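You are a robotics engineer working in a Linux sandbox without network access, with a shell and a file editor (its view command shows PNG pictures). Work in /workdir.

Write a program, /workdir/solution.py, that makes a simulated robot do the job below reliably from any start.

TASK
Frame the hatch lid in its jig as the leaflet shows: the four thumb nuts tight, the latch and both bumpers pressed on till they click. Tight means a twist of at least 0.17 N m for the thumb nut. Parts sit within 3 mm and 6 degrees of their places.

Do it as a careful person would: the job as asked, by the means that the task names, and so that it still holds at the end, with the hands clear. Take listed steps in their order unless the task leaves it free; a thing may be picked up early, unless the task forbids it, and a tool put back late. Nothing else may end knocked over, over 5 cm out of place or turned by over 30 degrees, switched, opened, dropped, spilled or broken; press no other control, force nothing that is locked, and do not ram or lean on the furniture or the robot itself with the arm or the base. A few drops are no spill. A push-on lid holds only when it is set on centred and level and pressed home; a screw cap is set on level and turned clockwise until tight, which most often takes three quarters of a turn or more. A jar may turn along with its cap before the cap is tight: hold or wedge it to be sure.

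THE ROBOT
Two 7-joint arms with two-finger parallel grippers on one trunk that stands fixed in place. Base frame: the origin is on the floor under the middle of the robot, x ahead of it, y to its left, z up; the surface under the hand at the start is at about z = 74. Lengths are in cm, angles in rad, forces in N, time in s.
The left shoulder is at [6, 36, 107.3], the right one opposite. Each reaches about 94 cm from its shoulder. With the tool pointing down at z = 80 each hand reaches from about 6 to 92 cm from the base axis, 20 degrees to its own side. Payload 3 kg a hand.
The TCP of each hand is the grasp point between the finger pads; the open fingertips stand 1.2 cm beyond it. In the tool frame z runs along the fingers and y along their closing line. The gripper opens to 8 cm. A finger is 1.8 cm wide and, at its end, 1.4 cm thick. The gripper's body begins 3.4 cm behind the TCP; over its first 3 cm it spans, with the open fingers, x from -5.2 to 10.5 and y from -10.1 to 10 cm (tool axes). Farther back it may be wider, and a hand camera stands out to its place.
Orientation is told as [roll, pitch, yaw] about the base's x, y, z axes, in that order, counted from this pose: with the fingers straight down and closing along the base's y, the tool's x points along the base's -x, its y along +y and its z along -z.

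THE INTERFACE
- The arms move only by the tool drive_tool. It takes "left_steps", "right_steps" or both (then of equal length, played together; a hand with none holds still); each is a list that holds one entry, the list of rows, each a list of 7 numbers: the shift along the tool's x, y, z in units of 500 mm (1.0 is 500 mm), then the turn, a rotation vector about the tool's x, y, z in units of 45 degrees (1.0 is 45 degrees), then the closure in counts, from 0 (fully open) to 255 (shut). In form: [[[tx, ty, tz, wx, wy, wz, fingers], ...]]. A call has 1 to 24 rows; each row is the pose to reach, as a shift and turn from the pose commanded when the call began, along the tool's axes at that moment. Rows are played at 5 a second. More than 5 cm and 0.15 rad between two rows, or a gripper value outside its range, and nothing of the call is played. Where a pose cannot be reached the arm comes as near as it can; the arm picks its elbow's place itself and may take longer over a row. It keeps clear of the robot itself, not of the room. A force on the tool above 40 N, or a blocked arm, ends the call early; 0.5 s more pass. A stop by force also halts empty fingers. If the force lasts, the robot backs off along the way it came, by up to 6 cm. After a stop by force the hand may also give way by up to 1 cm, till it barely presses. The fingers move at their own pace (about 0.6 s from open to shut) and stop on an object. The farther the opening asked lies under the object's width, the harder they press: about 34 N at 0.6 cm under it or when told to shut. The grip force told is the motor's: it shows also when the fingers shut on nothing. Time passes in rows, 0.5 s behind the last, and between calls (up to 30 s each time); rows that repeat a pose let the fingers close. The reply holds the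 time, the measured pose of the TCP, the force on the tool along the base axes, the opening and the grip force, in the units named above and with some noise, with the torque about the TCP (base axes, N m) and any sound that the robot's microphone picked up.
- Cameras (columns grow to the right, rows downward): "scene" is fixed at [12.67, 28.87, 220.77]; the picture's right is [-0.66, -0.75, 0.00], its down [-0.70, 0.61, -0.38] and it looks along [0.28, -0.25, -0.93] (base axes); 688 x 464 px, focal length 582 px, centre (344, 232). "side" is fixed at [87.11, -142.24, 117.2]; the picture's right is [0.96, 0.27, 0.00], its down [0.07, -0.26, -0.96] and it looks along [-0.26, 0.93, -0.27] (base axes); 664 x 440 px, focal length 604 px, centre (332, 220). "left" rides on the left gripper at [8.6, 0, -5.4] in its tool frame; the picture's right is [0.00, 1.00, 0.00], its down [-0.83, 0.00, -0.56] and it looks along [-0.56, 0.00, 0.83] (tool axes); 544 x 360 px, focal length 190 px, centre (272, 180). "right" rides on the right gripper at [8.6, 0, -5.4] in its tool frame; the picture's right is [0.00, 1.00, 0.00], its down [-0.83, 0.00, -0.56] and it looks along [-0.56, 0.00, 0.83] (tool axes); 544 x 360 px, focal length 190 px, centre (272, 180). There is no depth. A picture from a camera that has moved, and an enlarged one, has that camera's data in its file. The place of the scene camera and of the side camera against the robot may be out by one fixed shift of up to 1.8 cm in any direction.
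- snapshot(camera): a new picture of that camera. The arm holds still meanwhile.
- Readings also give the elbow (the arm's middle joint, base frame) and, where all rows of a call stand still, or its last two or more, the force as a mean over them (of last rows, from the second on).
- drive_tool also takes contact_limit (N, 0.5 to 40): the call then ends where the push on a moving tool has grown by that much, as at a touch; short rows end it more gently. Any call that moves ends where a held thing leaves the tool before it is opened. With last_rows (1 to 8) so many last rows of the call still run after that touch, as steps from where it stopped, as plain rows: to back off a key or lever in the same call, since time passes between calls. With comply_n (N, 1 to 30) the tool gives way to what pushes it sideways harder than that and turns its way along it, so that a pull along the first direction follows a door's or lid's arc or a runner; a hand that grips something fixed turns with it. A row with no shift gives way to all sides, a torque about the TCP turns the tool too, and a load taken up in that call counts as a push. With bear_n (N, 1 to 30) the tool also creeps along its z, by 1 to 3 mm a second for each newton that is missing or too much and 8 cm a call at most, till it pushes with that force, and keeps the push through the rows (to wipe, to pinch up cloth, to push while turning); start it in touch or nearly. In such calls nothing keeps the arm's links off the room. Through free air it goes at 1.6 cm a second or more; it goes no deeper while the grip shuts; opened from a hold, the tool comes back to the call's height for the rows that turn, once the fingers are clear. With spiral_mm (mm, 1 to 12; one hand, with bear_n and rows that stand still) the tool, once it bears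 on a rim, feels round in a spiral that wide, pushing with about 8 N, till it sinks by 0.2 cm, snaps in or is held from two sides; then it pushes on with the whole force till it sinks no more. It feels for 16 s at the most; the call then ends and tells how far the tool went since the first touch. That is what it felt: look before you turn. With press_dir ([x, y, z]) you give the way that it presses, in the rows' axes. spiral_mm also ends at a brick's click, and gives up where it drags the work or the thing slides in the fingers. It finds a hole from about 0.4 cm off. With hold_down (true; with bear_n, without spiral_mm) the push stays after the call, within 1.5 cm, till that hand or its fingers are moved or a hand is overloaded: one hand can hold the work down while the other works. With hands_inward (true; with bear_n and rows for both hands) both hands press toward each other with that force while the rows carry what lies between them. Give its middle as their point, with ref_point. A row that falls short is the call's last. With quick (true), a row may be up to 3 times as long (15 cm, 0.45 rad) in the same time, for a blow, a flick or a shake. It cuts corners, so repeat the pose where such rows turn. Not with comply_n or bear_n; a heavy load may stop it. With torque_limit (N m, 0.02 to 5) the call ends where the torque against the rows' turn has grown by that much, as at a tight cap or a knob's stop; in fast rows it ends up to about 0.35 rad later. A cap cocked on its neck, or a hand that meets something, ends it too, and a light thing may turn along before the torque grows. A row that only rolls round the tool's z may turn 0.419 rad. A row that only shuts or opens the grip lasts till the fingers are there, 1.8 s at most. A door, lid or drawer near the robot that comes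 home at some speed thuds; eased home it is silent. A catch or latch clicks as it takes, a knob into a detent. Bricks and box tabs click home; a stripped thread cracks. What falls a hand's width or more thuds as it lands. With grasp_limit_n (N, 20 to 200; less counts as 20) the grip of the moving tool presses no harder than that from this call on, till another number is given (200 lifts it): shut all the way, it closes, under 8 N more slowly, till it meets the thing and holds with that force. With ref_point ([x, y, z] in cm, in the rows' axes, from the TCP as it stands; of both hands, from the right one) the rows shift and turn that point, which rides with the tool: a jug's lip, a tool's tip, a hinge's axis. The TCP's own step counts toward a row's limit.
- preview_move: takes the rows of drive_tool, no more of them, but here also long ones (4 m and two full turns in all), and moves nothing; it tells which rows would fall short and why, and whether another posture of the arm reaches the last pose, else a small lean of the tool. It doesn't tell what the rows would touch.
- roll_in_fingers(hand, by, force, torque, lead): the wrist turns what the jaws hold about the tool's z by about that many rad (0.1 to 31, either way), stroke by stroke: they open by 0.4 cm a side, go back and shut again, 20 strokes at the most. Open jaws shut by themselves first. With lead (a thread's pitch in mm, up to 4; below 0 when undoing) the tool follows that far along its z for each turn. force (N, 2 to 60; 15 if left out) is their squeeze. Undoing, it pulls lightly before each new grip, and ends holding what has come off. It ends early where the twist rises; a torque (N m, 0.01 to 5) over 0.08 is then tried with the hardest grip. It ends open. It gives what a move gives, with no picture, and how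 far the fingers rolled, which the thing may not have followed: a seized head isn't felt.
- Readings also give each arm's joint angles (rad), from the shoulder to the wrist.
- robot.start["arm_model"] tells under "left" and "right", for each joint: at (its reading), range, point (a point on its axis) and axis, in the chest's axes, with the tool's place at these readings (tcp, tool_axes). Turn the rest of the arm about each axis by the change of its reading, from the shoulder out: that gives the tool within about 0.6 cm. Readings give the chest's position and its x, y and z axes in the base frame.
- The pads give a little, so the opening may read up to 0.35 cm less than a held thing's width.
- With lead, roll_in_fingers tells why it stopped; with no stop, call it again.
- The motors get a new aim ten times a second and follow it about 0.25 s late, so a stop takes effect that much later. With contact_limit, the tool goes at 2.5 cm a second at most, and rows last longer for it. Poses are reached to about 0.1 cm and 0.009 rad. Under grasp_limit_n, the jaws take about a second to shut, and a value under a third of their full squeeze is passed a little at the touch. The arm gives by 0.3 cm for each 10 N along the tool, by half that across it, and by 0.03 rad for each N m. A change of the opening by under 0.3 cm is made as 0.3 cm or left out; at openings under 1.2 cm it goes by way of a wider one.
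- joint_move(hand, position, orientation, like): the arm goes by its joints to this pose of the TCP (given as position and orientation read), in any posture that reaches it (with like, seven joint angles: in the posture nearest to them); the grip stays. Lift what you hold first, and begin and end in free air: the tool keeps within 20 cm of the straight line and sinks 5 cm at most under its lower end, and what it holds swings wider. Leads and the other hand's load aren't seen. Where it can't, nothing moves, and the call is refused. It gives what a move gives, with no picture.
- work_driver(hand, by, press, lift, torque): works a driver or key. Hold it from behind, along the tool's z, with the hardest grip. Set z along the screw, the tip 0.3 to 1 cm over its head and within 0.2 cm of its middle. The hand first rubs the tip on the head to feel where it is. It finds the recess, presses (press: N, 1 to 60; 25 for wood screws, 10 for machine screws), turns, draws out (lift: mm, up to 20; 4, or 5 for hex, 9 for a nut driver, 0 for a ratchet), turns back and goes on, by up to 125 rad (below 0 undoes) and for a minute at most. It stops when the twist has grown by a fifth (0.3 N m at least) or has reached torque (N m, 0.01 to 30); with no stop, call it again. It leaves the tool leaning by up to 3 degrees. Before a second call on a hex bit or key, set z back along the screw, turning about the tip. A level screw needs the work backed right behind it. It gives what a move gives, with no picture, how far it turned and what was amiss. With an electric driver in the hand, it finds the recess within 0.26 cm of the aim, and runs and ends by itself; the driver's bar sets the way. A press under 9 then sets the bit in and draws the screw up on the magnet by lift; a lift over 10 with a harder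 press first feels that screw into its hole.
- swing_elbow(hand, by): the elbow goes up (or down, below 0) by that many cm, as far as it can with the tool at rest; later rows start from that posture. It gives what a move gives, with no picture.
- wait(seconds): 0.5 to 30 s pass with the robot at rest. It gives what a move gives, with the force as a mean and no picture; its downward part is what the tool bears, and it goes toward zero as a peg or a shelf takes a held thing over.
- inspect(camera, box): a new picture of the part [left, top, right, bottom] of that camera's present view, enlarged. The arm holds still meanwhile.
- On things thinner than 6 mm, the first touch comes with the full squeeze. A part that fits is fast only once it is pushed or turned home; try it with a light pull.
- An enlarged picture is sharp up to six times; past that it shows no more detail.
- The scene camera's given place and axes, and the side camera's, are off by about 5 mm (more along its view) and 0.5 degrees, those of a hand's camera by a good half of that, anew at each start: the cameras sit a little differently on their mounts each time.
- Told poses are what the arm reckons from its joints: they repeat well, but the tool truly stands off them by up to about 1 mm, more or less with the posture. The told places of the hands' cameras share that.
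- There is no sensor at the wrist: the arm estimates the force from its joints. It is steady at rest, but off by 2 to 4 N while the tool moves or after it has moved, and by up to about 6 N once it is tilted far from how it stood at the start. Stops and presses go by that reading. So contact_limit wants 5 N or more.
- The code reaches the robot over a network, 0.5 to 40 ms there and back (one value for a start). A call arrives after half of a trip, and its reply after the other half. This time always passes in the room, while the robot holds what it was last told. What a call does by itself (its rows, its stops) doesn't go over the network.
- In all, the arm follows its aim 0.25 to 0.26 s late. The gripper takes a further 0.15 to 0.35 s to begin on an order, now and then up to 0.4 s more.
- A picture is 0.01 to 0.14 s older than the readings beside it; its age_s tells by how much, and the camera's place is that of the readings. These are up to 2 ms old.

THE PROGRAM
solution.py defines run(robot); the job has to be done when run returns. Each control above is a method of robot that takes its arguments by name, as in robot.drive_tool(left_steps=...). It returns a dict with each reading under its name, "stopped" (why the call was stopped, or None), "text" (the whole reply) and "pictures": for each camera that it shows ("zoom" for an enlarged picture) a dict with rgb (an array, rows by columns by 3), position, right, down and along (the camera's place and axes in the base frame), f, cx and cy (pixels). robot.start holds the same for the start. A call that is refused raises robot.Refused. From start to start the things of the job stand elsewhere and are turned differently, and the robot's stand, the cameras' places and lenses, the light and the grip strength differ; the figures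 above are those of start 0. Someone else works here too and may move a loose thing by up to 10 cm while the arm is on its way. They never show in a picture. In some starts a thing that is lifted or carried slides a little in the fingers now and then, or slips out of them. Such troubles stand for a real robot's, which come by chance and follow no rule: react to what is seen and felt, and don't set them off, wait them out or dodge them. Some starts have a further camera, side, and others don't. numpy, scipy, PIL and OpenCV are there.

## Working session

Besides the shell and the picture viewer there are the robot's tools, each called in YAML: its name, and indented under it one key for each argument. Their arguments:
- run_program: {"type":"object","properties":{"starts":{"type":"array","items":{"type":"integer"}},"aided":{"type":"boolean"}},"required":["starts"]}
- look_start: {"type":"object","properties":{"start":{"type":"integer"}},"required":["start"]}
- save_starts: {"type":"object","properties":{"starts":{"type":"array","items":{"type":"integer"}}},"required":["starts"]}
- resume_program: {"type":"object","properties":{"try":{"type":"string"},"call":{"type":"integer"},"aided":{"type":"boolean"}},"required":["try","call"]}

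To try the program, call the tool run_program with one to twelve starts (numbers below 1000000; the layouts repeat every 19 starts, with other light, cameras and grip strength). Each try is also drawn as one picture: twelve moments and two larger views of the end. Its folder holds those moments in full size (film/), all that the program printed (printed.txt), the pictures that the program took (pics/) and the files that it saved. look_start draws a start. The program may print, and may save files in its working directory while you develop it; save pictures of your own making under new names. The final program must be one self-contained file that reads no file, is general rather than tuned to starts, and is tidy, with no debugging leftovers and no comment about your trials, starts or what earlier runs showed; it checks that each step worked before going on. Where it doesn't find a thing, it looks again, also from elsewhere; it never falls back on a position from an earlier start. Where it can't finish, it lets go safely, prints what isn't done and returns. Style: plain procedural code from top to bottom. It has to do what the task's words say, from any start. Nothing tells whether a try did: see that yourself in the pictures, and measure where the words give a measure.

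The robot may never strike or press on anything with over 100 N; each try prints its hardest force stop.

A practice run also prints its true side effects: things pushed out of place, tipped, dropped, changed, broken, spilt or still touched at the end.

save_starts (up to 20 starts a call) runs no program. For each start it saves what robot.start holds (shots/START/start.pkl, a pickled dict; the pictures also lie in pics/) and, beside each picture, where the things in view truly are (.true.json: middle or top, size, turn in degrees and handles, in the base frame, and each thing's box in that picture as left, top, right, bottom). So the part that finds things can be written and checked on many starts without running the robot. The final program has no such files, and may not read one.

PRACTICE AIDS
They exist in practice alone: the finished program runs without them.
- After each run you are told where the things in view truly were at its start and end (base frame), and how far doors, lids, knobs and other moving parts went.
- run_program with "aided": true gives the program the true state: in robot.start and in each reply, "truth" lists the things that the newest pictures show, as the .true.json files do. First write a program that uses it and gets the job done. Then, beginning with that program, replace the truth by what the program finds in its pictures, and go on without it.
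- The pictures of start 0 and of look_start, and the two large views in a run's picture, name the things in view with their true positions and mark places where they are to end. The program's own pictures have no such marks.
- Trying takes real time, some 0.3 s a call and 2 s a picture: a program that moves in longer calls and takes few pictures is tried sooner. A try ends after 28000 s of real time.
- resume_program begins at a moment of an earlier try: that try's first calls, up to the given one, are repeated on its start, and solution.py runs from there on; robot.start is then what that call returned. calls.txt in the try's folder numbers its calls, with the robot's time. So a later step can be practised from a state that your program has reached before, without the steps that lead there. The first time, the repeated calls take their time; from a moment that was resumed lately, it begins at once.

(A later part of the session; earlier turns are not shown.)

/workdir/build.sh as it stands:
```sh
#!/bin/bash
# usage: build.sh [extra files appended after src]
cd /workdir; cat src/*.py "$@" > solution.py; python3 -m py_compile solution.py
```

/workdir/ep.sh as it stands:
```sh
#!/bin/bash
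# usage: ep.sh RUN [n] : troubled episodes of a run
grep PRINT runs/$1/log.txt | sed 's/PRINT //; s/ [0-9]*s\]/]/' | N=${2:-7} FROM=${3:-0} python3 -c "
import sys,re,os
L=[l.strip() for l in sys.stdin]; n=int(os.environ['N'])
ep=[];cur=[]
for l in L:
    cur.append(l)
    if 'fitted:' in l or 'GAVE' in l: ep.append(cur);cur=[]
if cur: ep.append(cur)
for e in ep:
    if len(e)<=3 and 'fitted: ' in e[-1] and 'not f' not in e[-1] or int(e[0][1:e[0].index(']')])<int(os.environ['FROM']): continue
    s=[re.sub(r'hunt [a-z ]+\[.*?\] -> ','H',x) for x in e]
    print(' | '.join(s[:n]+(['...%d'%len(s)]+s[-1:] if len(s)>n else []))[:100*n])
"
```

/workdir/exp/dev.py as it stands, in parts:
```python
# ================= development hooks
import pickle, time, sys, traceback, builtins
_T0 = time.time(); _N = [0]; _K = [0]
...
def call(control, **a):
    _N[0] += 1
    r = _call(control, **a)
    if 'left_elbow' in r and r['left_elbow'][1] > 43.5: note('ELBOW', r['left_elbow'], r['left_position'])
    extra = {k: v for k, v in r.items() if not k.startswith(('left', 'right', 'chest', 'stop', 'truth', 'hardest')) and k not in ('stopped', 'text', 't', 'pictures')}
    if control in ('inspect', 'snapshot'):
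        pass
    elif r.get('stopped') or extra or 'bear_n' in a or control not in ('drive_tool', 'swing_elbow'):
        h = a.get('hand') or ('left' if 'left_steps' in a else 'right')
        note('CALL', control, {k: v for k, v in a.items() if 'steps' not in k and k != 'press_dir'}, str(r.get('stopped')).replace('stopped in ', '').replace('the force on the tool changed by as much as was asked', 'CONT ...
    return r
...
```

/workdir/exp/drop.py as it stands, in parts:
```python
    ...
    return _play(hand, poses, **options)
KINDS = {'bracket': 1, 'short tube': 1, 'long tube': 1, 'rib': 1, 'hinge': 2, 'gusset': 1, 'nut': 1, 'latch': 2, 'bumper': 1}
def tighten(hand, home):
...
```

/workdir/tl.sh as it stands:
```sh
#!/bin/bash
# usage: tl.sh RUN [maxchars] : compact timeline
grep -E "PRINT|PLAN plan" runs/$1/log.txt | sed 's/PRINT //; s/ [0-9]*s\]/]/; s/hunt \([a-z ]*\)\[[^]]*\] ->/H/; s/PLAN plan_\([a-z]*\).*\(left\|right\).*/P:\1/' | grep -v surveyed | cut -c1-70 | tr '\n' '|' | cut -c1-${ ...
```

run_program:
  starts: [92,93,94,105,95,99,103,104]

```text
start 92: the program ran to its end; ended at 1420 s after 1038 calls; force stops 0; side effects: none; picture: runs/029_start92/film.png
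truly, at the start (base frame, cm): drilled corner bracket middle [71.1, 39.6, 74.6], turned -130.0 degrees; drilled corner bracket middle [61.9, 40.9, 74.6], turned 98.0 degrees; drilled corner bracket middle [91.7, 33.0, 74.6], turned 53.0 degrees; drilled corner bracket middle [66.1, 29.1, 74.6], turned -107.0 degrees; long frame tube middle [79.2, -12.9, 74.6], turned -176.0 degrees; short frame tube middle [62.1, 57.0, 74.6], turned 110.0 degrees; cross rib middle [58.4, -29.9, 74.6], turned 172.0 degrees; corner gusset middle [48.6, 40.1, 74.6], turned -71.0 degrees; long frame tube middle [72.5, -19.7, 74.6], turned -176.0 degrees; short frame tube middle [56.6, 30.2, 74.6], turned -98.0 degrees; cross rib middle [53.9, -44.1, 74.6], turned -174.0 degrees; corner gusset middle [74.8, 59.8, 74.6], turned 72.0 degrees; lid hinge middle [47.2, 15.4, 75.3], turned -70.0 degrees; slam latch middle [84.1, -35.3, 75.4], turned -111.0 degrees; thumb nut middle [54.7, -17.0, 74.9], turned 60.0 degrees; thumb nut middle [61.3, -37.0, 74.9], turned 155.0 degrees
truly, at the end (base frame, cm): drilled corner bracket middle [72.6, 15.6, 75.5], turned 179.0 degrees; drilled corner bracket middle [59.4, -5.5, 75.5], turned 0.0 degrees; drilled corner bracket middle [72.5, -5.5, 75.5], turned 90.0 degrees; drilled corner bracket middle [59.5, 15.6, 75.5], turned -90.0 degrees; long frame tube middle [74.9, 5.0, 75.5], turned -90.0 degrees; short frame tube middle [66.0, -7.9, 75.5], turned 0.0 degrees; cross rib middle [66.0, 0.5, 75.5], turned 0.0 degrees; corner gusset middle [59.7, 15.5, 76.8], turned -90.0 degrees; long frame tube middle [57.1, 5.1, 75.5], turned -90.0 degrees; short frame tube middle [66.1, 17.9, 75.5], turned -180.0 degrees; cross rib middle [66.1, 9.5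, 75.5], turned -180.0 degrees; corner gusset middle [59.6, -5.3, 76.8], turned 0.0 degrees; lid hinge middle [75.2, 5.0, 77.5], turned -90.0 degrees; slam latch middle [59.3, 5.0, 76.4], turned -90.0 degrees; thumb nut middle [57.2, 17.9, 77.3], turned 122.0 degrees; thumb nut middle [57.1, -7.9, 77.3], turned 127.0 degrees
0 left

start 93: the program ran to its end; ended at 1117 s after 888 calls; force stops 0; side effects: none; picture: runs/029_start93/film.png
truly, at the start (base frame, cm): drilled corner bracket middle [52.1, 45.6, 74.6], turned 2.0 degrees; drilled corner bracket middle [81.9, 16.9, 74.6], turned -99.0 degrees; drilled corner bracket middle [55.3, 60.1, 74.6], turned -67.0 degrees; drilled corner bracket middle [62.8, 40.4, 74.6], turned 42.0 degrees; long frame tube middle [69.1, -4.1, 74.6], turned 9.0 degrees; short frame tube middle [50.5, 37.9, 74.6], turned -6.0 degrees; cross rib middle [81.0, -6.1, 74.6], turned 92.0 degrees; corner gusset middle [90.3, 41.1, 74.6], turned 1.0 degrees; long frame tube middle [87.1, -25.3, 74.6], turned -115.0 degrees; short frame tube middle [49.2, 23.1, 74.6], turned -73.0 degrees; cross rib middle [67.3, -12.8, 74.6], turned 29.0 degrees; corner gusset middle [73.6, 53.4, 74.6], turned -71.0 degrees; lid hinge middle [46.0, 3.1, 75.3], turned -89.0 degrees; slam latch middle [61.2, -25.9, 75.4], turned -135.0 degrees; thumb nut middle [51.8, 11.2, 74.9], turned 84.0 degrees; thumb nut middle [55.0, -5.5, 74.9], turned 116.0 degrees
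truly, at the end (base frame, cm): drilled corner bracket middle [59.6, 4.5, 75.5], turned 0.0 degrees; drilled corner bracket middle [72.5, 4.5, 75.5], turned 90.0 degrees; drilled corner bracket middle [72.6, 25.6, 75.5], turned 180.0 degrees; drilled corner bracket middle [59.4, 25.5, 75.5], turned -89.0 degrees; long frame tube middle [74.9, 15.0, 75.5], turned 90.0 degrees; short frame tube middle [66.0, 27.9, 75.5], turned 0.0 degrees; cross rib middle [66.0, 19.5, 75.5], turned -180.0 degrees; corner gusset middle [59.7, 4.6, 76.8], turned 0.0 degrees; long frame tube middle [57.2, 15.0, 75.5], turned -90.0 degrees; short frame tube middle [66.1, 2.2, 75.5], turned 179.0 degrees; cross rib middle [66.1, 10.5, 75.5], turned 0.0 degrees; corner gusset middle [59.6, 25.4, 76.8], turned -89.0 degrees; lid hinge middle [75.2, 15.0, 77.5], turned -90.0 degrees; slam latch middle [59.3, 15.0, 76.4], turned -90.0 degrees; thumb nut middle [74.9, 27.9, 77.3], turned 84.0 degrees; thumb nut middle [57.2, 2.1, 77.3], turned 93.0 degrees
0 left

start 94: the program ran to its end; ended at 1227 s after 950 calls; force stops 0; side effects: none; picture: runs/029_start94/film.png
truly, at the start (base frame, cm): drilled corner bracket middle [46.2, 33.5, 74.6], turned 90.0 degrees; drilled corner bracket middle [47.0, 23.6, 74.6], turned 121.0 degrees; drilled corner bracket middle [61.6, 29.6, 74.6], turned -2.0 degrees; drilled corner bracket middle [78.6, 8.7, 74.6], turned -24.0 degrees; long frame tube middle [68.4, -21.1, 74.6], turned 172.0 degrees; short frame tube middle [73.6, 30.9, 74.6], turned -134.0 degrees; cross rib middle [59.2, -16.6, 74.6], turned 178.0 degrees; corner gusset middle [62.9, 41.8, 74.6], turned -13.0 degrees; long frame tube middle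 [65.5, -25.1, 74.6], turned -1.0 degrees; short frame tube middle [69.0, 22.9, 74.6], turned -5.0 degrees; cross rib middle [75.0, -35.7, 74.6], turned 13.0 degrees; corner gusset middle [76.7, 48.4, 74.6], turned 170.0 degrees; lid hinge middle [43.3, -6.7, 75.3], turned -85.0 degrees; slam latch middle [59.0, -46.4, 75.4], turned 139.0 degrees; thumb nut middle [49.7, -38.1, 74.9], turned -58.0 degrees; thumb nut middle [43.1, -45.9, 74.9], turned -4.0 degrees
truly, at the end (base frame, cm): drilled corner bracket middle [54.6, -10.6, 75.5], turned 0.0 degrees; drilled corner bracket middle [67.6, 10.6, 75.5], turned -180.0 degrees; drilled corner bracket middle [54.6, 10.5, 75.5], turned -90.0 degrees; drilled corner bracket middle [67.7, -10.6, 75.5], turned 90.0 degrees; long frame tube middle [52.2, 0.1, 75.5], turned 90.0 degrees; short frame tube middle [61.2, -12.9, 75.5], turned -179.0 degrees; cross rib middle [61.0, 4.5, 75.5], turned 180.0 degrees; corner gusset middle [54.7, 10.4, 76.8], turned -90.0 degrees; long frame tube middle [70.0, 0.0, 75.5], turned 90.0 degrees; short frame tube middle [61.1, 12.9, 75.5], turned 0.0 degrees; cross rib middle [61.1, -4.5, 75.5], turned 0.0 degrees; corner gusset middle [54.7, -10.4, 76.8], turned 0.0 degrees; lid hinge middle [70.2, 0.0, 77.5], turned -90.0 degrees; slam latch middle [54.3, 0.0, 76.4], turned -90.0 degrees; thumb nut middle [52.2, 12.9, 77.3], turned -89.0 degrees; thumb nut middle [52.2, -12.9, 77.3], turned -33.0 degrees
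0 left

start 105: the program ran to its end; ended at 1317 s after 999 calls; force stops 0; side effects: none; picture: runs/029_start105/film.png
truly, at the start (base frame, cm): drilled corner bracket middle [56.1, 40.3, 74.6], turned 174.0 degrees; drilled corner bracket middle [83.7, 9.2, 74.6], turned -149.0 degrees; drilled corner bracket middle [54.6, 19.8, 74.6], turned -14.0 degrees; drilled corner bracket middle [69.6, 17.9, 74.6], turned -10.0 degrees; long frame tube middle [76.7, -27.1, 74.6], turned -154.0 degrees; short frame tube middle [54.5, 29.8, 74.6], turned 35.0 degrees; cross rib middle [68.1, -37.0, 74.6], turned 9.0 degrees; corner gusset middle [64.7, 35.7, 74.6], turned 2.0 degrees; long frame tube middle [83.9, -48.9, 74.6], turned 56.0 degrees; short frame tube middle [79.6, 20.1, 74.6], turned 93.0 degrees; cross rib middle [50.1, -46.1, 74.6], turned -93.0 degrees; corner gusset middle [76.8, 38.7, 74.6], turned 134.0 degrees; lid hinge middle [48.0, -16.3, 75.3], turned 72.0 degrees; slam latch middle [82.8, -35.8, 75.4], turned 140.0 degrees; thumb nut middle [80.3, -10.5, 74.9], turned -80.0 degrees; thumb nut middle [58.4, -46.7, 74.9], turned 177.0 degrees
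truly, at the end (base frame, cm): drilled corner bracket middle [59.4, -15.5, 75.5], turned 0.0 degrees; drilled corner bracket middle [72.5, -15.5, 75.5], turned 90.0 degrees; drilled corner bracket middle [72.5, 5.6, 75.5], turned 180.0 degrees; drilled corner bracket middle [59.4, 5.6, 75.5], turned -90.0 degrees; long frame tube middle [74.9, -5.0, 75.5], turned -90.0 degrees; short frame tube middle [66.0, 8.0, 75.5], turned 180.0 degrees; cross rib middle [65.9, -9.4, 75.5], turned 0.0 degrees; corner gusset middle [59.6, 5.5, 76.8], turned -90.0 degrees; long frame tube middle [57.1, -5.0, 75.5], turned 90.0 degrees; short frame tube middle [66.0, -17.9, 75.5], turned -180.0 degrees; cross rib middle [66.0, -0.5, 75.5], turned 0.0 degrees; corner gusset middle [59.6, -15.4, 76.8], turned 0.0 degrees; lid hinge middle [75.1, -5.0, 77.5], turned -90.0 degrees; slam latch middle [59.2, -5.0, 76.4], turned -90.0 degrees; thumb nut middle [74.9, 7.9, 77.3], turned 51.0 degrees; thumb nut middle [57.1, 7.9, 77.3], turned 154.0 degrees
0 left

start 95: the program ran to its end; ended at 1213 s after 926 calls; force stops 0; side effects: none; picture: runs/029_start95/film.png
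truly, at the start (base frame, cm): drilled corner bracket middle [42.8, 17.5, 74.6], turned 45.0 degrees; drilled corner bracket middle [56.0, 24.6, 74.6], turned -70.0 degrees; drilled corner bracket middle [43.1, 28.6, 74.6], turned 169.0 degrees; drilled corner bracket middle [68.9, 18.1, 74.6], turned -94.0 degrees; long frame tube middle [73.5, -24.0, 74.6], turned 174.0 degrees; short frame tube middle [72.7, 43.8, 74.6], turned -173.0 degrees; cross rib middle [80.0, -39.0, 74.6], turned -106.0 degrees; corner gusset middle [46.2, 41.8, 74.6], turned -21.0 degrees; long frame tube middle [64.4, -60.5, 74.6], turned -41.0 degrees; short frame tube middle [78.9, 0.6, 74.6], turned 166.0 degrees; cross rib middle [62.9, -35.0, 74.6], turned -173.0 degrees; corner gusset middle [66.8, 32.2, 74.6], turned 59.0 degrees; lid hinge middle [40.5, -4.0, 75.3], turned -92.0 degrees; slam latch middle [70.1, -42.9, 75.4], turned -162.0 degrees; thumb nut middle [56.8, -27.6, 74.9], turned 58.0 degrees; thumb nut middle [50.9, -26.9, 74.9], turned 117.0 degrees
truly, at the end (base frame, cm): drilled corner bracket middle [54.5, 5.6, 75.5], turned -90.0 degrees; drilled corner bracket middle [54.5, -15.5, 75.5], turned 0.0 degrees; drilled corner bracket middle [67.6, -15.6, 75.5], turned 90.0 degrees; drilled corner bracket middle [67.6, 5.5, 75.5], turned -180.0 degrees; long frame tube middle [70.0, -5.0, 75.5], turned 90.0 degrees; short frame tube middle [61.1, 8.0, 75.5], turned -180.0 degrees; cross rib middle [61.1, -0.4, 75.5], turned 180.0 degrees; corner gusset middle [54.7, 5.5, 76.8], turned -90.0 degrees; long frame tube middle [52.2, -5.0, 75.5], turned -90.0 degrees; short frame tube middle [61.1, -17.9, 75.5], turned -180.0 degrees; cross rib middle [61.1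, -9.4, 75.5], turned 0.0 degrees; corner gusset middle [54.7, -15.4, 76.8], turned 0.0 degrees; lid hinge middle [70.2, -5.0, 77.5], turned -90.0 degrees; slam latch middle [54.3, -4.9, 76.4], turned -90.0 degrees; thumb nut middle [69.9, -17.9, 77.3], turned 96.0 degrees; thumb nut middle [52.1, -17.8, 77.3], turned 89.0 degrees
0 left

start 99: the program ran to its end; ended at 834 s after 508 calls; force stops 0; side effects: none; picture: runs/029_start99/film.png
truly, at the start (base frame, cm): drilled corner bracket middle [71.4, 30.7, 74.6], turned 134.0 degrees; drilled corner bracket middle [60.4, 24.2, 74.6], turned -178.0 degrees; drilled corner bracket middle [77.1, 42.1, 74.6], turned -156.0 degrees; drilled corner bracket middle [47.8, 23.0, 74.6], turned -155.0 degrees; long frame tube middle [77.3, 3.2, 74.6], turned 99.0 degrees; short frame tube middle [60.7, 31.9, 74.6], turned 25.0 degrees; cross rib middle [49.9, -24.6, 74.6], turned -51.0 degrees; corner gusset middle [59.3, 40.2, 74.6], turned -81.0 degrees; long frame tube middle [69.3, -22.5, 74.6], turned 19.0 degrees; short frame tube middle [50.8, 50.5, 74.6], turned 39.0 degrees; cross rib middle [87.4, -25.6, 74.6], turned 158.0 degrees; corner gusset middle [45.0, 35.1, 74.6], turned 20.0 degrees; lid hinge middle [45.4, -0.6, 75.3], turned -89.0 degrees; slam latch middle [78.6, -51.8, 75.4], turned 64.0 degrees; thumb nut middle [53.3, -37.5, 74.9], turned -168.0 degrees; thumb nut middle [61.8, -30.5, 74.9], turned -98.0 degrees
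truly, at the end (base frame, cm): drilled corner bracket middle [67.5, -10.6, 75.5], turned 90.0 degrees; drilled corner bracket middle [67.6, 10.6, 75.5], turned 180.0 degrees; drilled corner bracket middle [54.5, -10.5, 75.5], turned 0.0 degrees; drilled corner bracket middle [54.4, 10.6, 75.5], turned -90.0 degrees; long frame tube middle [68.3, -2.4, 75.5], turned 93.0 degrees; short frame tube middle [61.1, 13.0, 75.5], turned 180.0 degrees; cross rib middle [49.9, -24.6, 74.6], turned -51.0 degrees; corner gusset middle [59.3, 40.2, 74.6], turned -81.0 degrees; long frame tube middle [69.9, 0.0, 75.5], turned 90.0 degrees; short frame tube middle [61.1, -12.9, 75.5], turned 0.0 degrees; cross rib middle [87.4, -25.6, 74.6], turned 158.0 degrees; corner gusset middle [45.0, 35.1, 74.6], turned 20.0 degrees; lid hinge middle [45.4, -0.6, 75.3], turned -89.0 degrees; slam latch middle [78.6, -51.8, 75.4], turned 64.0 degrees; thumb nut middle [53.3, -37.5, 74.9], turned -168.0 degrees; thumb nut middle [61.8, -30.5, 74.9], turned -98.0 degrees
13 left

start 103: the program ran to its end; ended at 1092 s after 893 calls; force stops 0; side effects: none; picture: runs/029_start103/film.png
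truly, at the start (base frame, cm): drilled corner bracket middle [41.6, 33.0, 74.6], turned 66.0 degrees; drilled corner bracket middle [65.0, 28.4, 74.6], turned 28.0 degrees; drilled corner bracket middle [66.4, 49.1, 74.6], turned -11.0 degrees; drilled corner bracket middle [61.1, 1.3, 74.6], turned 179.0 degrees; long frame tube middle [63.0, -12.0, 74.6], turned 85.0 degrees; short frame tube middle [28.8, 31.3, 74.6], turned 150.0 degrees; cross rib middle [27.4, -20.2, 74.6], turned -117.0 degrees; corner gusset middle [35.4, 48.4, 74.6], turned -105.0 degrees; long frame tube middle [48.9, -22.2, 74.6], turned -1.0 degrees; short frame tube middle [53.2, 24.7, 74.6], turned -48.0 degrees; cross rib middle [52.1, -34.5, 74.6], turned -14.0 degrees; corner gusset middle [51.6, 35.2, 74.6], turned -68.0 degrees; lid hinge middle [29.1, 10.1, 75.3], turned -91.0 degrees; slam latch middle [60.2, -48.9, 75.4], turned -28.0 degrees; thumb nut middle [37.3, -50.8, 74.9], turned 45.0 degrees; thumb nut middle [37.8, -39.8, 74.9], turned -2.0 degrees
truly, at the end (base frame, cm): drilled corner bracket middle [39.4, 10.4, 75.5], turned -89.0 degrees; drilled corner bracket middle [52.6, -10.6, 75.5], turned 90.0 degrees; drilled corner bracket middle [52.6, 10.4, 75.5], turned -180.0 degrees; drilled corner bracket middle [39.6, -10.6, 75.5], turned 0.0 degrees; long frame tube middle [37.2, -0.1, 75.5], turned 90.0 degrees; short frame tube middle [46.1, -13.0, 75.5], turned 1.0 degrees; cross rib middle [46.1, 4.4, 75.5], turned -180.0 degrees; corner gusset middle [39.7, -10.5, 76.8], turned 0.0 degrees; long frame tube middle [55.0, 0.0, 75.5], turned -90.0 degrees; short frame tube middle [46.0, 12.8, 75.5], turned 0.0 degrees; cross rib middle [46.1, -4.6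, 75.5], turned -180.0 degrees; corner gusset middle [39.6, 10.3, 76.8], turned -89.0 degrees; lid hinge middle [55.2, -0.1, 77.5], turned -90.0 degrees; slam latch middle [39.3, -0.1, 76.4], turned -90.0 degrees; thumb nut middle [54.9, 12.9, 77.3], turned 97.0 degrees; thumb nut middle [37.1, 12.8, 77.3], turned 151.0 degrees
0 left

start 104: the program ran to its end; ended at 1319 s after 1011 calls; force stops 0; side effects: none; picture: runs/029_start104/film.png
truly, at the start (base frame, cm): drilled corner bracket middle [83.7, 28.1, 74.6], turned 49.0 degrees; drilled corner bracket middle [83.3, 48.1, 74.6], turned 167.0 degrees; drilled corner bracket middle [84.7, 11.4, 74.6], turned -80.0 degrees; drilled corner bracket middle [88.0, 37.5, 74.6], turned -93.0 degrees; long frame tube middle [63.6, -10.8, 74.6], turned -3.0 degrees; short frame tube middle [56.4, 42.0, 74.6], turned 21.0 degrees; cross rib middle [74.1, -14.7, 74.6], turned 178.0 degrees; corner gusset middle [67.9, 56.7, 74.6], turned -13.0 degrees; long frame tube middle [57.2, -21.4, 74.6], turned -120.0 degrees; short frame tube middle [53.3, 31.4, 74.6], turned 179.0 degrees; cross rib middle [85.9, -23.6, 74.6], turned -17.0 degrees; corner gusset middle [68.3, 36.2, 74.6], turned -27.0 degrees; lid hinge middle [46.1, 26.0, 75.3], turned 88.0 degrees; slam latch middle [83.8, -9.4, 75.4], turned 69.0 degrees; thumb nut middle [71.6, -36.2, 74.9], turned -122.0 degrees; thumb nut middle [55.9, -40.2, 74.9], turned -104.0 degrees
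truly, at the end (base frame, cm): drilled corner bracket middle [59.6, 20.6, 75.5], turned -90.0 degrees; drilled corner bracket middle [72.7, 20.6, 75.5], turned -180.0 degrees; drilled corner bracket middle [59.6, -0.5, 75.5], turned 0.0 degrees; drilled corner bracket middle [72.7, -0.5, 75.5], turned 90.0 degrees; long frame tube middle [75.0, 10.1, 75.5], turned -90.0 degrees; short frame tube middle [66.2, -2.9, 75.5], turned 0.0 degrees; cross rib middle [66.2, 5.6, 75.5], turned 0.0 degrees; corner gusset middle [59.8, -0.4, 76.8], turned 0.0 degrees; long frame tube middle [57.3, 10.1, 75.5], turned -90.0 degrees; short frame tube middle [66.1, 22.9, 75.5], turned -180.0 degrees; cross rib middle [66.2, 14.6, 75.5], turned 0.0 degrees; corner gusset middle [59.7, 20.4, 76.8], turned -90.0 degrees; lid hinge middle [75.2, 10.1, 77.5], turned -90.0 degrees; slam latch middle [59.4, 10.1, 76.4], turned -90.0 degrees; thumb nut middle [57.2, -2.8, 77.3], turned -142.0 degrees; thumb nut middle [75.0, -2.8, 77.3], turned 32.0 degrees
0 left
```

```bash
cd /workdir; ./tl.sh 029_start99 3000 | sed 's/.*fitted: long tube//'; grep -l leant runs/029*/log.txt; for s in 92 93 94 105 95 103 104; do ./ep.sh 029_start$s 4 | cut -c1-260; done
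```

```text
[494] H[71.28, 56.39, 73.97, -0.0, 0.0, 1.24] 1.0 | [517] H[65.17, 57.44, 73.94, -0.0, -0.0, 1.23] 1.03 | [539] H[61.11, 57.44, 73.93, 0.0, -0.0, 1.66] 1.0 | [588] fitted: gusset
[1038] the lid is framed
[888] the lid is framed
[93] surveyed wall 63.039 {} | [105] the bracket slipped out of the fingers | [123] H[65.8, 14.38, 74.96, 0.01, 0.19, 2.83] 0.76 | [145] fitted: bracket
[950] the lid is framed
[446] the gusset slipped out of the fingers | [463] H[71.03, 13.4, 78.17, -0.54, 0.44, -2.47] 0.32 | [463] new [('gusset', [62.0, 26.0])] | [491] fitted: gusset
[783] H[79.91, -7.58, 74.18, -0.01, -0.0, 0.0] 0.76 | [809] the nut slipped out of the fingers | [826] H[72.33, 3.34, 74.92, -0.03, 0.0, -0.0] 0.67 | [908] fitted: nut
[999] the lid is framed
[926] the lid is framed
[893] the lid is framed
[92] surveyed wall 62.72 {} | [104] the bracket slipped out of the fingers | [121] H[68.96, 21.95, 74.93, -0.0, 0.01, -0.42] 0.79 | [145] fitted: bracket
[1011] the lid is framedbash: ./tl.sh: No such file or directory
```

```bash
cd /workdir && cat > tl.sh <<'E'
#!/bin/bash
# usage: tl.sh RUN [maxchars] [from call] : compact timeline
grep -E "PRINT|PLAN" runs/$1/log.txt | awk -v n=${3:-0} '{k=substr($1,2)+0; if (k>=n) print}' | sed 's/PRINT //; s/ [0-9]*s\]/]/; s/hunt \([a-z ]*\)\[[^]]*\] ->/H/; s/PLAN plan_\([a-z]*\).*\(left\|right\).*/P:\1/; s/PLAN plan_\([a-z]*\).*None.*/P:no \1/; s/PLAN .* grip /C/' | grep -v surveyed | cut -c1-80 | tr '\n' '|' | cut -c1-${2:-1500}; echo
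E
chmod +x tl.sh; n=$(grep "fitted" runs/029_start99/log.txt | grep -v "not f" | tail -1 | sed 's/\[\([0-9]*\).*/\1/'); ./tl.sh 029_start99 3000 $n; grep "PLAN plan_rake" runs/029_start99/log.txt | cut -c1-230 | head -4; ls *.py *.sh exp | tr '\n' ' '
```

```text
[260] fitted: long tube|[260] C[0.0, 0.21, 1.91, 2.9, 0.0, -0.0] to [52.1, -0.0, 1.6] True|[273] the long tube slipped out of the fingers|[290] H [68.24, 0.69, 74.85, 0.01, 0.0, 1.61] 0.74|[290] P:rake|[316] H [68.38, -1.1, 74.95, -0.03, -0.0, 1.61] 0.71|[316] P:rake|[348] H [68.34, -1.72, 74.94, -0.02, -0.0, 1.61] 0.71|[348] P:rake|[376] H [68.31, -2.4, 74.92, -0.01, -0.0, 1.62] 0.72|[376] P:no rake|[376] no way was found to get at the long tube|[392] H [68.29, -2.38, 74.94, -0.01, 0.0, 1.62] 0.73|[392] P:no rake|[392] no way was found to get at the long tube|[408] H [68.3, -2.39, 74.93, -0.01, 0.0, 1.62] 0.72|[408] P:no rake|[408] no way was found to get at the long tube|[424] H [68.3, -2.4, 74.91, -0.01, 0.0, 1.62] 0.73|[424] P:no rake|[424] no way was found to get at the long tube|[440] H [68.31, -2.41, 74.93, -0.01, 0.0, 1.62] 0.73|[440] P:no rake|[440] no way was found to get at the long tube|[456] H [68.3, -2.4, 74.94, -0.01, 0.0, 1.62] 0.73|[456] P:no rake|[456] no way was found to get at the long tube|[472] H [68.3, -2.39, 74.93, -0.01, 0.0, 1.62] 0.72|[472] P:no rake|[472] no way was found to get at the long tube|[488] H [68.29, -2.4, 74.95, -0.01, 0.0, 1.62] 0.7|[488] P:no rake|[488] no way was found to get at the long tube|[504] H [68.3, -2.4, 74.94, -0.02, 0.0, 1.62] 0.73|[504] P:no rake|[504] no way was found to get at the long tube|[504] stopped: the long tube took too many tries|[508] not fitted: 1 x long tube, 2 x rib, 1 x hinge, 2 x gusset, 4 x nut, 1 x la|

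[290 418s] PLAN plan_rake long tube [68.24, 0.69, 74.91, 0.0, 0.0, 1.61] left (array([ 6.788e+01,  1.041e+01,  7.651e+01, -2.940e+00,  0.000e+00,
[316 480s] PLAN plan_rake long tube [68.38, -1.1, 74.91, 0.0, 0.0, 1.61] left (array([6.804e+01, 8.700e+00, 7.626e+01, 3.140e+00, 0.000e+00, 3.000e-02]), array([67.4,  7. , 76.3]))
[348 548s] PLAN plan_rake long tube [68.34, -1.72, 74.91, 0.0, 0.0, 1.61] left (array([68.12,  8.08, 76.41, -3.14, -0.2 , -3.1 ]), array([67.5,  6.4, 76.4]))
[376 609s] PLAN plan_rake long tube [68.31, -2.4, 74.91, 0.0, 0.0, 1.62] None None
build.sh ep.sh g0.py g1.py g2.py g3.py g4.py g5.py g6.py lg.sh lib0.py lookat.py mont.py off.py show.py solution.py sub.py t_a.py t_b.py t_bump.py t_cal.py t_det.py t_elb.py t_h2.py t_held.py t_hunt.py t_id.py t_leaf.py t_nut.py t_plan.py t_rake.py t_rel.py t_stat.py t_true.py t_x.py tl.sh  exp: dev.py drop.py survey.py t1.py t2.py t3.py t4.py t5.py t6.py 
```

```bash
cd /workdir && python3 lookat.py 029_start99:290:68:0:12 2>&1 | tail -2; cat lookat.py | head -20; sed -n '/^\[260 /,/^\[274 /p' runs/029_start99/log.txt | cut -c1-190 | tail -14
```

```text
# usage: lookat.py RUN:N:x:y[:half] ... -> rows of the three sights, cropped round the place
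from t_h2 import *
def crop(sights,at,half=8,size=400,over=None):
    out=[]
    for vs in sights:
        # re-project all views of the sight into one virtual camera that looks at the place
        eye=vs[0]['camera'][:3,3]; z=(at-eye)/length(at-eye); x=np.cross(z,[1,0,0]) ; x/=length(x); y=np.cross(z,x)
        cam=np.eye(4); cam[:3,:3]=np.c_[x,y,z]; cam[:3,3]=eye; f=size/2*length(at-eye)/half
        u,v=np.meshgrid(np.arange(size)+.5-size/2,np.arange(size)+.5-size/2); P=apply(cam,length(at-eye)*np.dstack([u/f,v/f,np.ones_like(u)]))
        im=np.zeros((size,size,3),np.uint8)
        for w in vs:
            px=(project(w,P)[0]-.5).astype(np.float32); h,wd=w['rgb'].shape[:2]
            ok=(px>=0).all(2)&(px<(wd-1,h-1)).all(2); im[ok]=cv2.remap(w['rgb'],px,None,cv2.INTER_CUBIC)[ok]
        V=dict(rgb=im,f=f,centre=np.array([size/2,size/2]),camera=cam,hand=vs[0]['hand'])
        if over: im=draw(V,over[0],over[1],over[2],k=1)
        out.append(im)
    return np.hstack(out)
if __name__=='__main__':
    rows=[]
    for a in sys.argv[1:]:
[260 368s] PLAN long tube left [77.2, 3.1, 1.7] grip [0.0, 0.21, 1.91, 2.9, 0.0, -0.0] to [52.1, -0.0, 1.6] True
[261 370s] CALL drive_tool {} None {'head pan, tilt': [0.103, 0.866]} t 297.6 [55.97, -38.06, 101.93] F [0.8, 1.3, -1.0] w 1.98
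[262 370s] CALL swing_elbow {'hand': 'right', 'by': 30} None {'head pan, tilt': [0.103, 0.866]} t 298.4 [55.98, -38.07, 101.94] F [0.3, 2.2, -0.3] w 1.98
[263 371s] CALL drive_tool {} None {'head pan, tilt': [0.103, 0.866]} t 300.2 [38.06, -38.04, 101.93] F [1.4, -0.1, -0.7] w 1.98
[264 373s] CALL drive_tool {} None {'head pan, tilt': [0.103, 0.866]} t 303.8 [76.94, 3.08, 80.13] F [0.2, 2.0, -0.1] w 2.27
[266 373s] fit f0266_80_see_loose d [0.038, -0.095, 0.022, -0.0, -0.0, 0.001] q 0.83 212 2
[267 374s] CALL drive_tool {} None {'head pan, tilt': [0.103, 0.866]} t 304.6 [77.11, 3.07, 78.5] F [0.6, 3.1, -0.1] w 2.27
[268 375s] CALL drive_tool {'contact_limit': 8} None {'head pan, tilt': [0.103, 0.866]} t 306.8 [77.09, 3.15, 75.92] F [1.4, 0.4, 2.6] w 2.27
[269 376s] CALL drive_tool {} None {'head pan, tilt': [0.103, 0.866]} t 307.9 [77.08, 3.15, 75.96] F [0.6, 0.6, 3.2] w 1.15
[270 376s] CALL drive_tool {} None {'head pan, tilt': [0.103, 0.866]} t 308.8 [77.11, 3.1, 76.66] F [1.9, 0.8, -0.5] w 1.15
[272 377s] fit f0272_81_see_held d [-0.066, -0.025, 0.182, -0.0, 0.003, 0.0] q 0.87 153 2
[273 379s] CALL drive_tool {} row 8 (left hand): the held thing left the tool {'head pan, tilt': [0.103, 0.866]} t 311.0 [64.68, 0.39, 79.11] F [1.6, 1.2, -0.4] w 0.0
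[273 379s] PRINT the long tube slipped out of the fingers
[274 380s] CALL drive_tool {} None {'head pan, tilt': [0.103, 0.866]} t 312.4 [64.68, 0.36, 79.11] F [1.5, 0.9, 0.4] w 0.8
```

View /tmp/m.png

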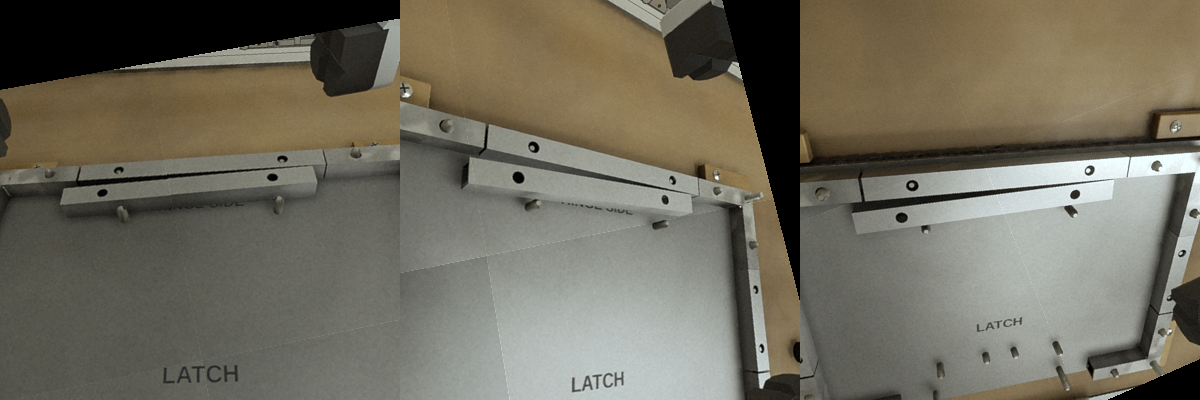

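```bash
cd /workdir
sed -i "s/'truth', 'hardest'))/'truth', 'hardest', 'head'))/" exp/dev.py; sed -i 's/^import pickle, time, sys, traceback, builtins/import pickle, time, sys, traceback, builtins, warnings; warnings.filterwarnings("ignore", "Gimbal")/' exp/dev.py
python3 - <<'E'
s=open('exp/drop.py').read()
s=s.replace("KINDS = {'bracket': 1, 'short tube': 1, 'long tube': 1, 'rib': 1, 'hinge': 2, 'gusset': 1, 'nut': 1, 'latch': 2, 'bumper': 1}","KINDS = {'long tube': 1, 'rib': 1, 'gusset': 1, 'nut': 1, 'bumper': 2}")
open('exp/drop.py','w').write(s)
E
./build.sh exp/dev.py exp/drop.py
```

```text
(no output)
```

run_program:
  starts: [73,74,75,84,85,86]

```text
start 73: the program ran to its end; ended at 1939 s after 1376 calls; force stops 2, the hardest at 63 N; side effects: none; picture: runs/030_start73/film.png
truly, at the start (base frame, cm): drilled corner bracket middle [71.1, 39.6, 74.6], turned -130.0 degrees; drilled corner bracket middle [61.9, 40.9, 74.6], turned 98.0 degrees; drilled corner bracket middle [91.7, 33.0, 74.6], turned 53.0 degrees; drilled corner bracket middle [66.1, 29.1, 74.6], turned -107.0 degrees; long frame tube middle [79.2, -12.9, 74.6], turned -176.0 degrees; short frame tube middle [62.1, 57.0, 74.6], turned 110.0 degrees; cross rib middle [58.4, -29.9, 74.6], turned 172.0 degrees; corner gusset middle [48.6, 40.1, 74.6], turned -71.0 degrees; long frame tube middle [72.5, -19.7, 74.6], turned -176.0 degrees; short frame tube middle [56.6, 30.2, 74.6], turned -98.0 degrees; cross rib middle [53.9, -44.1, 74.6], turned -174.0 degrees; corner gusset middle [74.8, 59.8, 74.6], turned 72.0 degrees; lid hinge middle [47.2, 15.4, 75.3], turned -70.0 degrees; slam latch middle [84.1, -35.3, 75.4], turned -111.0 degrees; thumb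 nut middle [54.7, -17.0, 74.9], turned 60.0 degrees; thumb nut middle [61.3, -37.0, 74.9], turned 155.0 degrees
truly, at the end (base frame, cm): drilled corner bracket middle [59.4, 15.6, 75.5], turned -90.0 degrees; drilled corner bracket middle [59.4, -5.5, 75.5], turned 0.0 degrees; drilled corner bracket middle [72.5, -5.4, 75.5], turned 90.0 degrees; drilled corner bracket middle [72.5, 15.6, 75.5], turned 180.0 degrees; long frame tube middle [74.9, 5.1, 75.5], turned -90.0 degrees; short frame tube middle [65.9, -7.8, 75.5], turned 0.0 degrees; cross rib middle [65.9, 0.6, 75.5], turned 180.0 degrees; corner gusset middle [59.5, 15.6, 76.8], turned -90.0 degrees; long frame tube middle [57.1, 5.1, 75.5], turned -90.0 degrees; short frame tube middle [65.9, 18.0, 75.5], turned 0.0 degrees; cross rib middle [66.0, 9.5, 75.5], turned -180.0 degrees; corner gusset middle [61.1, 64.8, 74.6], turned 52.0 degrees; lid hinge middle [75.1, 5.1, 77.5], turned -90.0 degrees; slam latch middle [59.2, 5.1, 76.4], turned -90.0 degrees; thumb nut middle [57.0, 18.0, 77.9], turned 36.0 degrees; thumb nut middle [74.8, -7.8, 77.8], turned -178.0 degrees
1 left

start 74: the program ran to its end; ended at 2920 s after 1797 calls; force stops 0; side effects: none; picture: runs/030_start74/film.png
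truly, at the start (base frame, cm): drilled corner bracket middle [52.1, 45.6, 74.6], turned 2.0 degrees; drilled corner bracket middle [81.9, 16.9, 74.6], turned -99.0 degrees; drilled corner bracket middle [55.3, 60.1, 74.6], turned -67.0 degrees; drilled corner bracket middle [62.8, 40.4, 74.6], turned 42.0 degrees; long frame tube middle [69.1, -4.1, 74.6], turned 9.0 degrees; short frame tube middle [50.5, 37.9, 74.6], turned -6.0 degrees; cross rib middle [81.0, -6.1, 74.6], turned 92.0 degrees; corner gusset middle [90.3, 41.1, 74.6], turned 1.0 degrees; long frame tube middle [87.1, -25.3, 74.6], turned -115.0 degrees; short frame tube middle [49.2, 23.1, 74.6], turned -73.0 degrees; cross rib middle [67.3, -12.8, 74.6], turned 29.0 degrees; corner gusset middle [73.6, 53.4, 74.6], turned -71.0 degrees; lid hinge middle [46.0, 3.1, 75.3], turned -89.0 degrees; slam latch middle [61.2, -25.9, 75.4], turned -135.0 degrees; thumb nut middle [51.8, 11.2, 74.9], turned 84.0 degrees; thumb nut middle [55.0, -5.5, 74.9], turned 116.0 degrees
truly, at the end (base frame, cm): drilled corner bracket middle [59.4, 4.4, 75.5], turned 0.0 degrees; drilled corner bracket middle [72.5, 4.4, 75.5], turned 90.0 degrees; drilled corner bracket middle [72.6, 25.5, 75.5], turned 180.0 degrees; drilled corner bracket middle [59.5, 25.5, 75.5], turned -90.0 degrees; long frame tube middle [74.9, 15.0, 75.5], turned -90.0 degrees; short frame tube middle [66.0, 27.9, 75.5], turned 0.0 degrees; cross rib middle [66.0, 19.5, 75.5], turned 180.0 degrees; corner gusset middle [59.5, 4.6, 76.8], turned 0.0 degrees; long frame tube middle [57.1, 15.0, 75.5], turned -90.0 degrees; short frame tube middle [66.0, 2.1, 75.5], turned 180.0 degrees; cross rib middle [65.9, 10.5, 75.5], turned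 180.0 degrees; corner gusset middle [59.6, 25.4, 76.8], turned -91.0 degrees; lid hinge middle [75.1, 15.0, 77.5], turned -90.0 degrees; slam latch middle [59.2, 15.0, 76.4], turned -90.0 degrees; thumb nut middle [74.9, 27.9, 77.9], turned 68.0 degrees; thumb nut middle [56.9, 35.9, 75.2], turned -1.0 degrees
1 left

start 75: the program ran to its end; ended at 1666 s after 1216 calls; force stops 0; side effects: none; picture: runs/030_start75/film.png
truly, at the start (base frame, cm): drilled corner bracket middle [46.2, 33.5, 74.6], turned 90.0 degrees; drilled corner bracket middle [47.0, 23.7, 74.6], turned 121.0 degrees; drilled corner bracket middle [61.6, 29.6, 74.6], turned -2.0 degrees; drilled corner bracket middle [78.6, 8.7, 74.6], turned -24.0 degrees; long frame tube middle [68.4, -21.1, 74.6], turned 172.0 degrees; short frame tube middle [73.6, 30.9, 74.6], turned -134.0 degrees; cross rib middle [59.2, -16.6, 74.6], turned 178.0 degrees; corner gusset middle [62.8, 41.8, 74.6], turned -13.0 degrees; long frame tube middle [65.5, -25.1, 74.6], turned -1.0 degrees; short frame tube middle [69.0, 22.9, 74.6], turned -5.0 degrees; cross rib middle [75.1, -35.7, 74.6], turned 13.0 degrees; corner gusset middle [76.7, 48.4, 74.6], turned 170.0 degrees; lid hinge middle [43.3, -6.7, 75.3], turned -85.0 degrees; slam latch middle [59.1, -46.4, 75.4], turned 139.0 degrees; thumb nut middle [49.7, -38.1, 74.9], turned -58.0 degrees; thumb nut middle [43.1, -45.9, 74.9], turned -4.0 degrees
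truly, at the end (base frame, cm): drilled corner bracket middle [67.5, -10.5, 75.5], turned 91.0 degrees; drilled corner bracket middle [67.6, 10.6, 75.5], turned 180.0 degrees; drilled corner bracket middle [54.5, 10.6, 75.5], turned -90.0 degrees; drilled corner bracket middle [54.5, -10.4, 75.5], turned 0.0 degrees; long frame tube middle [52.1, 0.1, 75.5], turned 90.0 degrees; short frame tube middle [61.0, -12.9, 75.5], turned -180.0 degrees; cross rib middle [61.1, 4.6, 75.5], turned 0.0 degrees; corner gusset middle [54.7, 10.5, 76.8], turned -90.0 degrees; long frame tube middle [70.0, 0.1, 75.5], turned 90.0 degrees; short frame tube middle [61.0, 13.0, 75.5], turned 0.0 degrees; cross rib middle [61.0, -4.4, 75.5], turned 180.0 degrees; corner gusset middle [54.6, -10.3, 76.8], turned 0.0 degrees; lid hinge middle [70.2, 0.1, 77.5], turned -90.0 degrees; slam latch middle [54.3, 0.1, 76.4], turned -90.0 degrees; thumb nut middle [69.9, -12.9, 77.9], turned -1.0 degrees; thumb nut middle [52.1, -12.8, 77.9], turned 90.0 degrees
2 left

start 84: the program ran to its end; ended at 2018 s after 1382 calls; force stops 1, the hardest at 46 N; side effects: none; picture: runs/030_start84/film.png
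truly, at the start (base frame, cm): drilled corner bracket middle [41.6, 33.0, 74.6], turned 66.0 degrees; drilled corner bracket middle [65.0, 28.4, 74.6], turned 28.0 degrees; drilled corner bracket middle [66.4, 49.1, 74.6], turned -11.0 degrees; drilled corner bracket middle [61.1, 1.3, 74.6], turned 179.0 degrees; long frame tube middle [63.0, -12.0, 74.6], turned 85.0 degrees; short frame tube middle [28.8, 31.3, 74.6], turned 150.0 degrees; cross rib middle [27.4, -20.2, 74.6], turned -117.0 degrees; corner gusset middle [35.4, 48.4, 74.6], turned -105.0 degrees; long frame tube middle [48.9, -22.2, 74.6], turned -1.0 degrees; short frame tube middle [53.2, 24.7, 74.6], turned -48.0 degrees; cross rib middle [52.1, -34.5, 74.6], turned -14.0 degrees; corner gusset middle [51.6, 35.2, 74.6], turned -68.0 degrees; lid hinge middle [29.1, 10.1, 75.3], turned -91.0 degrees; slam latch middle [60.2, -48.9, 75.4], turned -28.0 degrees; thumb nut middle [37.3, -50.8, 74.9], turned 45.0 degrees; thumb nut middle [37.8, -39.8, 74.9], turned -2.0 degrees
truly, at the end (base frame, cm): drilled corner bracket middle [39.4, 10.6, 75.5], turned -90.0 degrees; drilled corner bracket middle [52.5, -10.5, 75.5], turned 90.0 degrees; drilled corner bracket middle [52.5, 10.6, 75.5], turned 179.0 degrees; drilled corner bracket middle [39.4, -10.5, 75.5], turned 0.0 degrees; long frame tube middle [37.0, 0.1, 75.5], turned 90.0 degrees; short frame tube middle [46.0, -12.9, 75.5], turned 0.0 degrees; cross rib middle [46.0, 4.5, 75.5], turned -180.0 degrees; corner gusset middle [39.6, -10.4, 76.8], turned 0.0 degrees; long frame tube middle [54.9, 0.0, 75.5], turned -90.0 degrees; short frame tube middle [46.0, 12.9, 75.5], turned -179.0 degrees; cross rib middle [45.9, -4.5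, 75.5], turned 0.0 degrees; corner gusset middle [39.6, 10.5, 76.8], turned -90.0 degrees; lid hinge middle [55.4, 0.0, 77.5], turned -90.0 degrees; slam latch middle [39.2, 0.1, 76.4], turned -90.0 degrees; thumb nut middle [54.9, 12.9, 77.9], turned 145.0 degrees; thumb nut middle [54.8, -12.9, 77.8], turned -77.0 degrees
2 left

start 85: the program ran to its end; ended at 1792 s after 1330 calls; force stops 1, the hardest at 54 N; side effects: none; picture: runs/030_start85/film.png
truly, at the start (base frame, cm): drilled corner bracket middle [83.7, 28.1, 74.6], turned 49.0 degrees; drilled corner bracket middle [83.3, 48.1, 74.6], turned 167.0 degrees; drilled corner bracket middle [84.7, 11.4, 74.6], turned -80.0 degrees; drilled corner bracket middle [88.0, 37.5, 74.6], turned -93.0 degrees; long frame tube middle [63.6, -10.8, 74.6], turned -3.0 degrees; short frame tube middle [56.4, 42.0, 74.6], turned 21.0 degrees; cross rib middle [74.1, -14.7, 74.6], turned 178.0 degrees; corner gusset middle [67.9, 56.7, 74.6], turned -13.0 degrees; long frame tube middle [57.2, -21.4, 74.6], turned -120.0 degrees; short frame tube middle [53.3, 31.4, 74.6], turned 179.0 degrees; cross rib middle [85.9, -23.6, 74.6], turned -17.0 degrees; corner gusset middle [68.3, 36.2, 74.6], turned -27.0 degrees; lid hinge middle [46.1, 26.0, 75.3], turned 88.0 degrees; slam latch middle [83.8, -9.4, 75.4], turned 69.0 degrees; thumb nut middle [71.6, -36.2, 74.9], turned -122.0 degrees; thumb nut middle [55.9, -40.2, 74.9], turned -104.0 degrees
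truly, at the end (base frame, cm): drilled corner bracket middle [59.4, 20.5, 75.5], turned -90.0 degrees; drilled corner bracket middle [72.5, 20.6, 75.5], turned -180.0 degrees; drilled corner bracket middle [59.6, -0.5, 75.5], turned 0.0 degrees; drilled corner bracket middle [72.7, -0.4, 75.5], turned 90.0 degrees; long frame tube middle [74.9, 10.1, 75.5], turned 90.0 degrees; short frame tube middle [66.1, -2.9, 75.5], turned 179.0 degrees; cross rib middle [66.1, 5.5, 75.5], turned 1.0 degrees; corner gusset middle [59.7, -0.4, 76.8], turned 0.0 degrees; long frame tube middle [57.2, 9.9, 75.5], turned -90.0 degrees; short frame tube middle [66.0, 22.9, 75.5], turned -179.0 degrees; cross rib middle [66.0, 14.5, 75.5], turned -179.0 degrees; corner gusset middle [59.6, 20.3, 76.8], turned -90.0 degrees; lid hinge middle [75.2, 10.1, 77.5], turned -90.0 degrees; slam latch middle [59.3, 10.0, 76.4], turned -89.0 degrees; thumb nut middle [57.1, 22.9, 77.9], turned -123.0 degrees; thumb nut middle [57.2, -2.9, 77.9], turned 141.0 degrees
0 left

start 86: the program ran to its end; ended at 4164 s after 2551 calls; force stops 1, the hardest at 40 N; side effects: none; picture: runs/030_start86/film.png
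truly, at the start (base frame, cm): drilled corner bracket middle [56.1, 40.3, 74.6], turned 174.0 degrees; drilled corner bracket middle [83.7, 9.2, 74.6], turned -149.0 degrees; drilled corner bracket middle [54.6, 19.8, 74.6], turned -14.0 degrees; drilled corner bracket middle [69.6, 17.9, 74.6], turned -10.0 degrees; long frame tube middle [76.7, -27.1, 74.6], turned -154.0 degrees; short frame tube middle [54.5, 29.8, 74.6], turned 35.0 degrees; cross rib middle [68.1, -37.0, 74.6], turned 9.0 degrees; corner gusset middle [64.7, 35.7, 74.6], turned 2.0 degrees; long frame tube middle [83.9, -48.9, 74.6], turned 56.0 degrees; short frame tube middle [79.6, 20.1, 74.6], turned 93.0 degrees; cross rib middle [50.1, -46.1, 74.6], turned -93.0 degrees; corner gusset middle [76.8, 38.7, 74.6], turned 134.0 degrees; lid hinge middle [48.0, -16.3, 75.3], turned 72.0 degrees; slam latch middle [82.8, -35.8, 75.4], turned 140.0 degrees; thumb nut middle [80.3, -10.5, 74.9], turned -80.0 degrees; thumb nut middle [58.4, -46.7, 74.9], turned 177.0 degrees
truly, at the end (base frame, cm): drilled corner bracket middle [72.4, 5.4, 75.5], turned 180.0 degrees; drilled corner bracket middle [72.4, -15.6, 75.5], turned 90.0 degrees; drilled corner bracket middle [59.4, -15.7, 75.5], turned -2.0 degrees; drilled corner bracket middle [59.4, 5.5, 75.5], turned -90.0 degrees; long frame tube middle [57.0, -5.1, 75.5], turned -90.0 degrees; short frame tube middle [65.9, 7.8, 75.5], turned -180.0 degrees; cross rib middle [65.8, -9.6, 75.5], turned 180.0 degrees; corner gusset middle [59.4, -20.6, 76.1], turned -92.0 degrees; long frame tube middle [74.8, -5.1, 75.5], turned 89.0 degrees; short frame tube middle [65.9, -18.1, 75.5], turned -180.0 degrees; cross rib middle [65.9,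 -0.6, 75.5], turned 180.0 degrees; corner gusset middle [59.5, 5.3, 76.8], turned -90.0 degrees; lid hinge middle [75.3, -5.2, 77.5], turned -90.0 degrees; slam latch middle [59.2, -5.1, 76.4], turned -90.0 degrees; thumb nut middle [74.8, 7.8, 77.9], turned -166.0 degrees; thumb nut middle [57.0, 7.8, 77.9], turned 55.0 degrees
1 left
```

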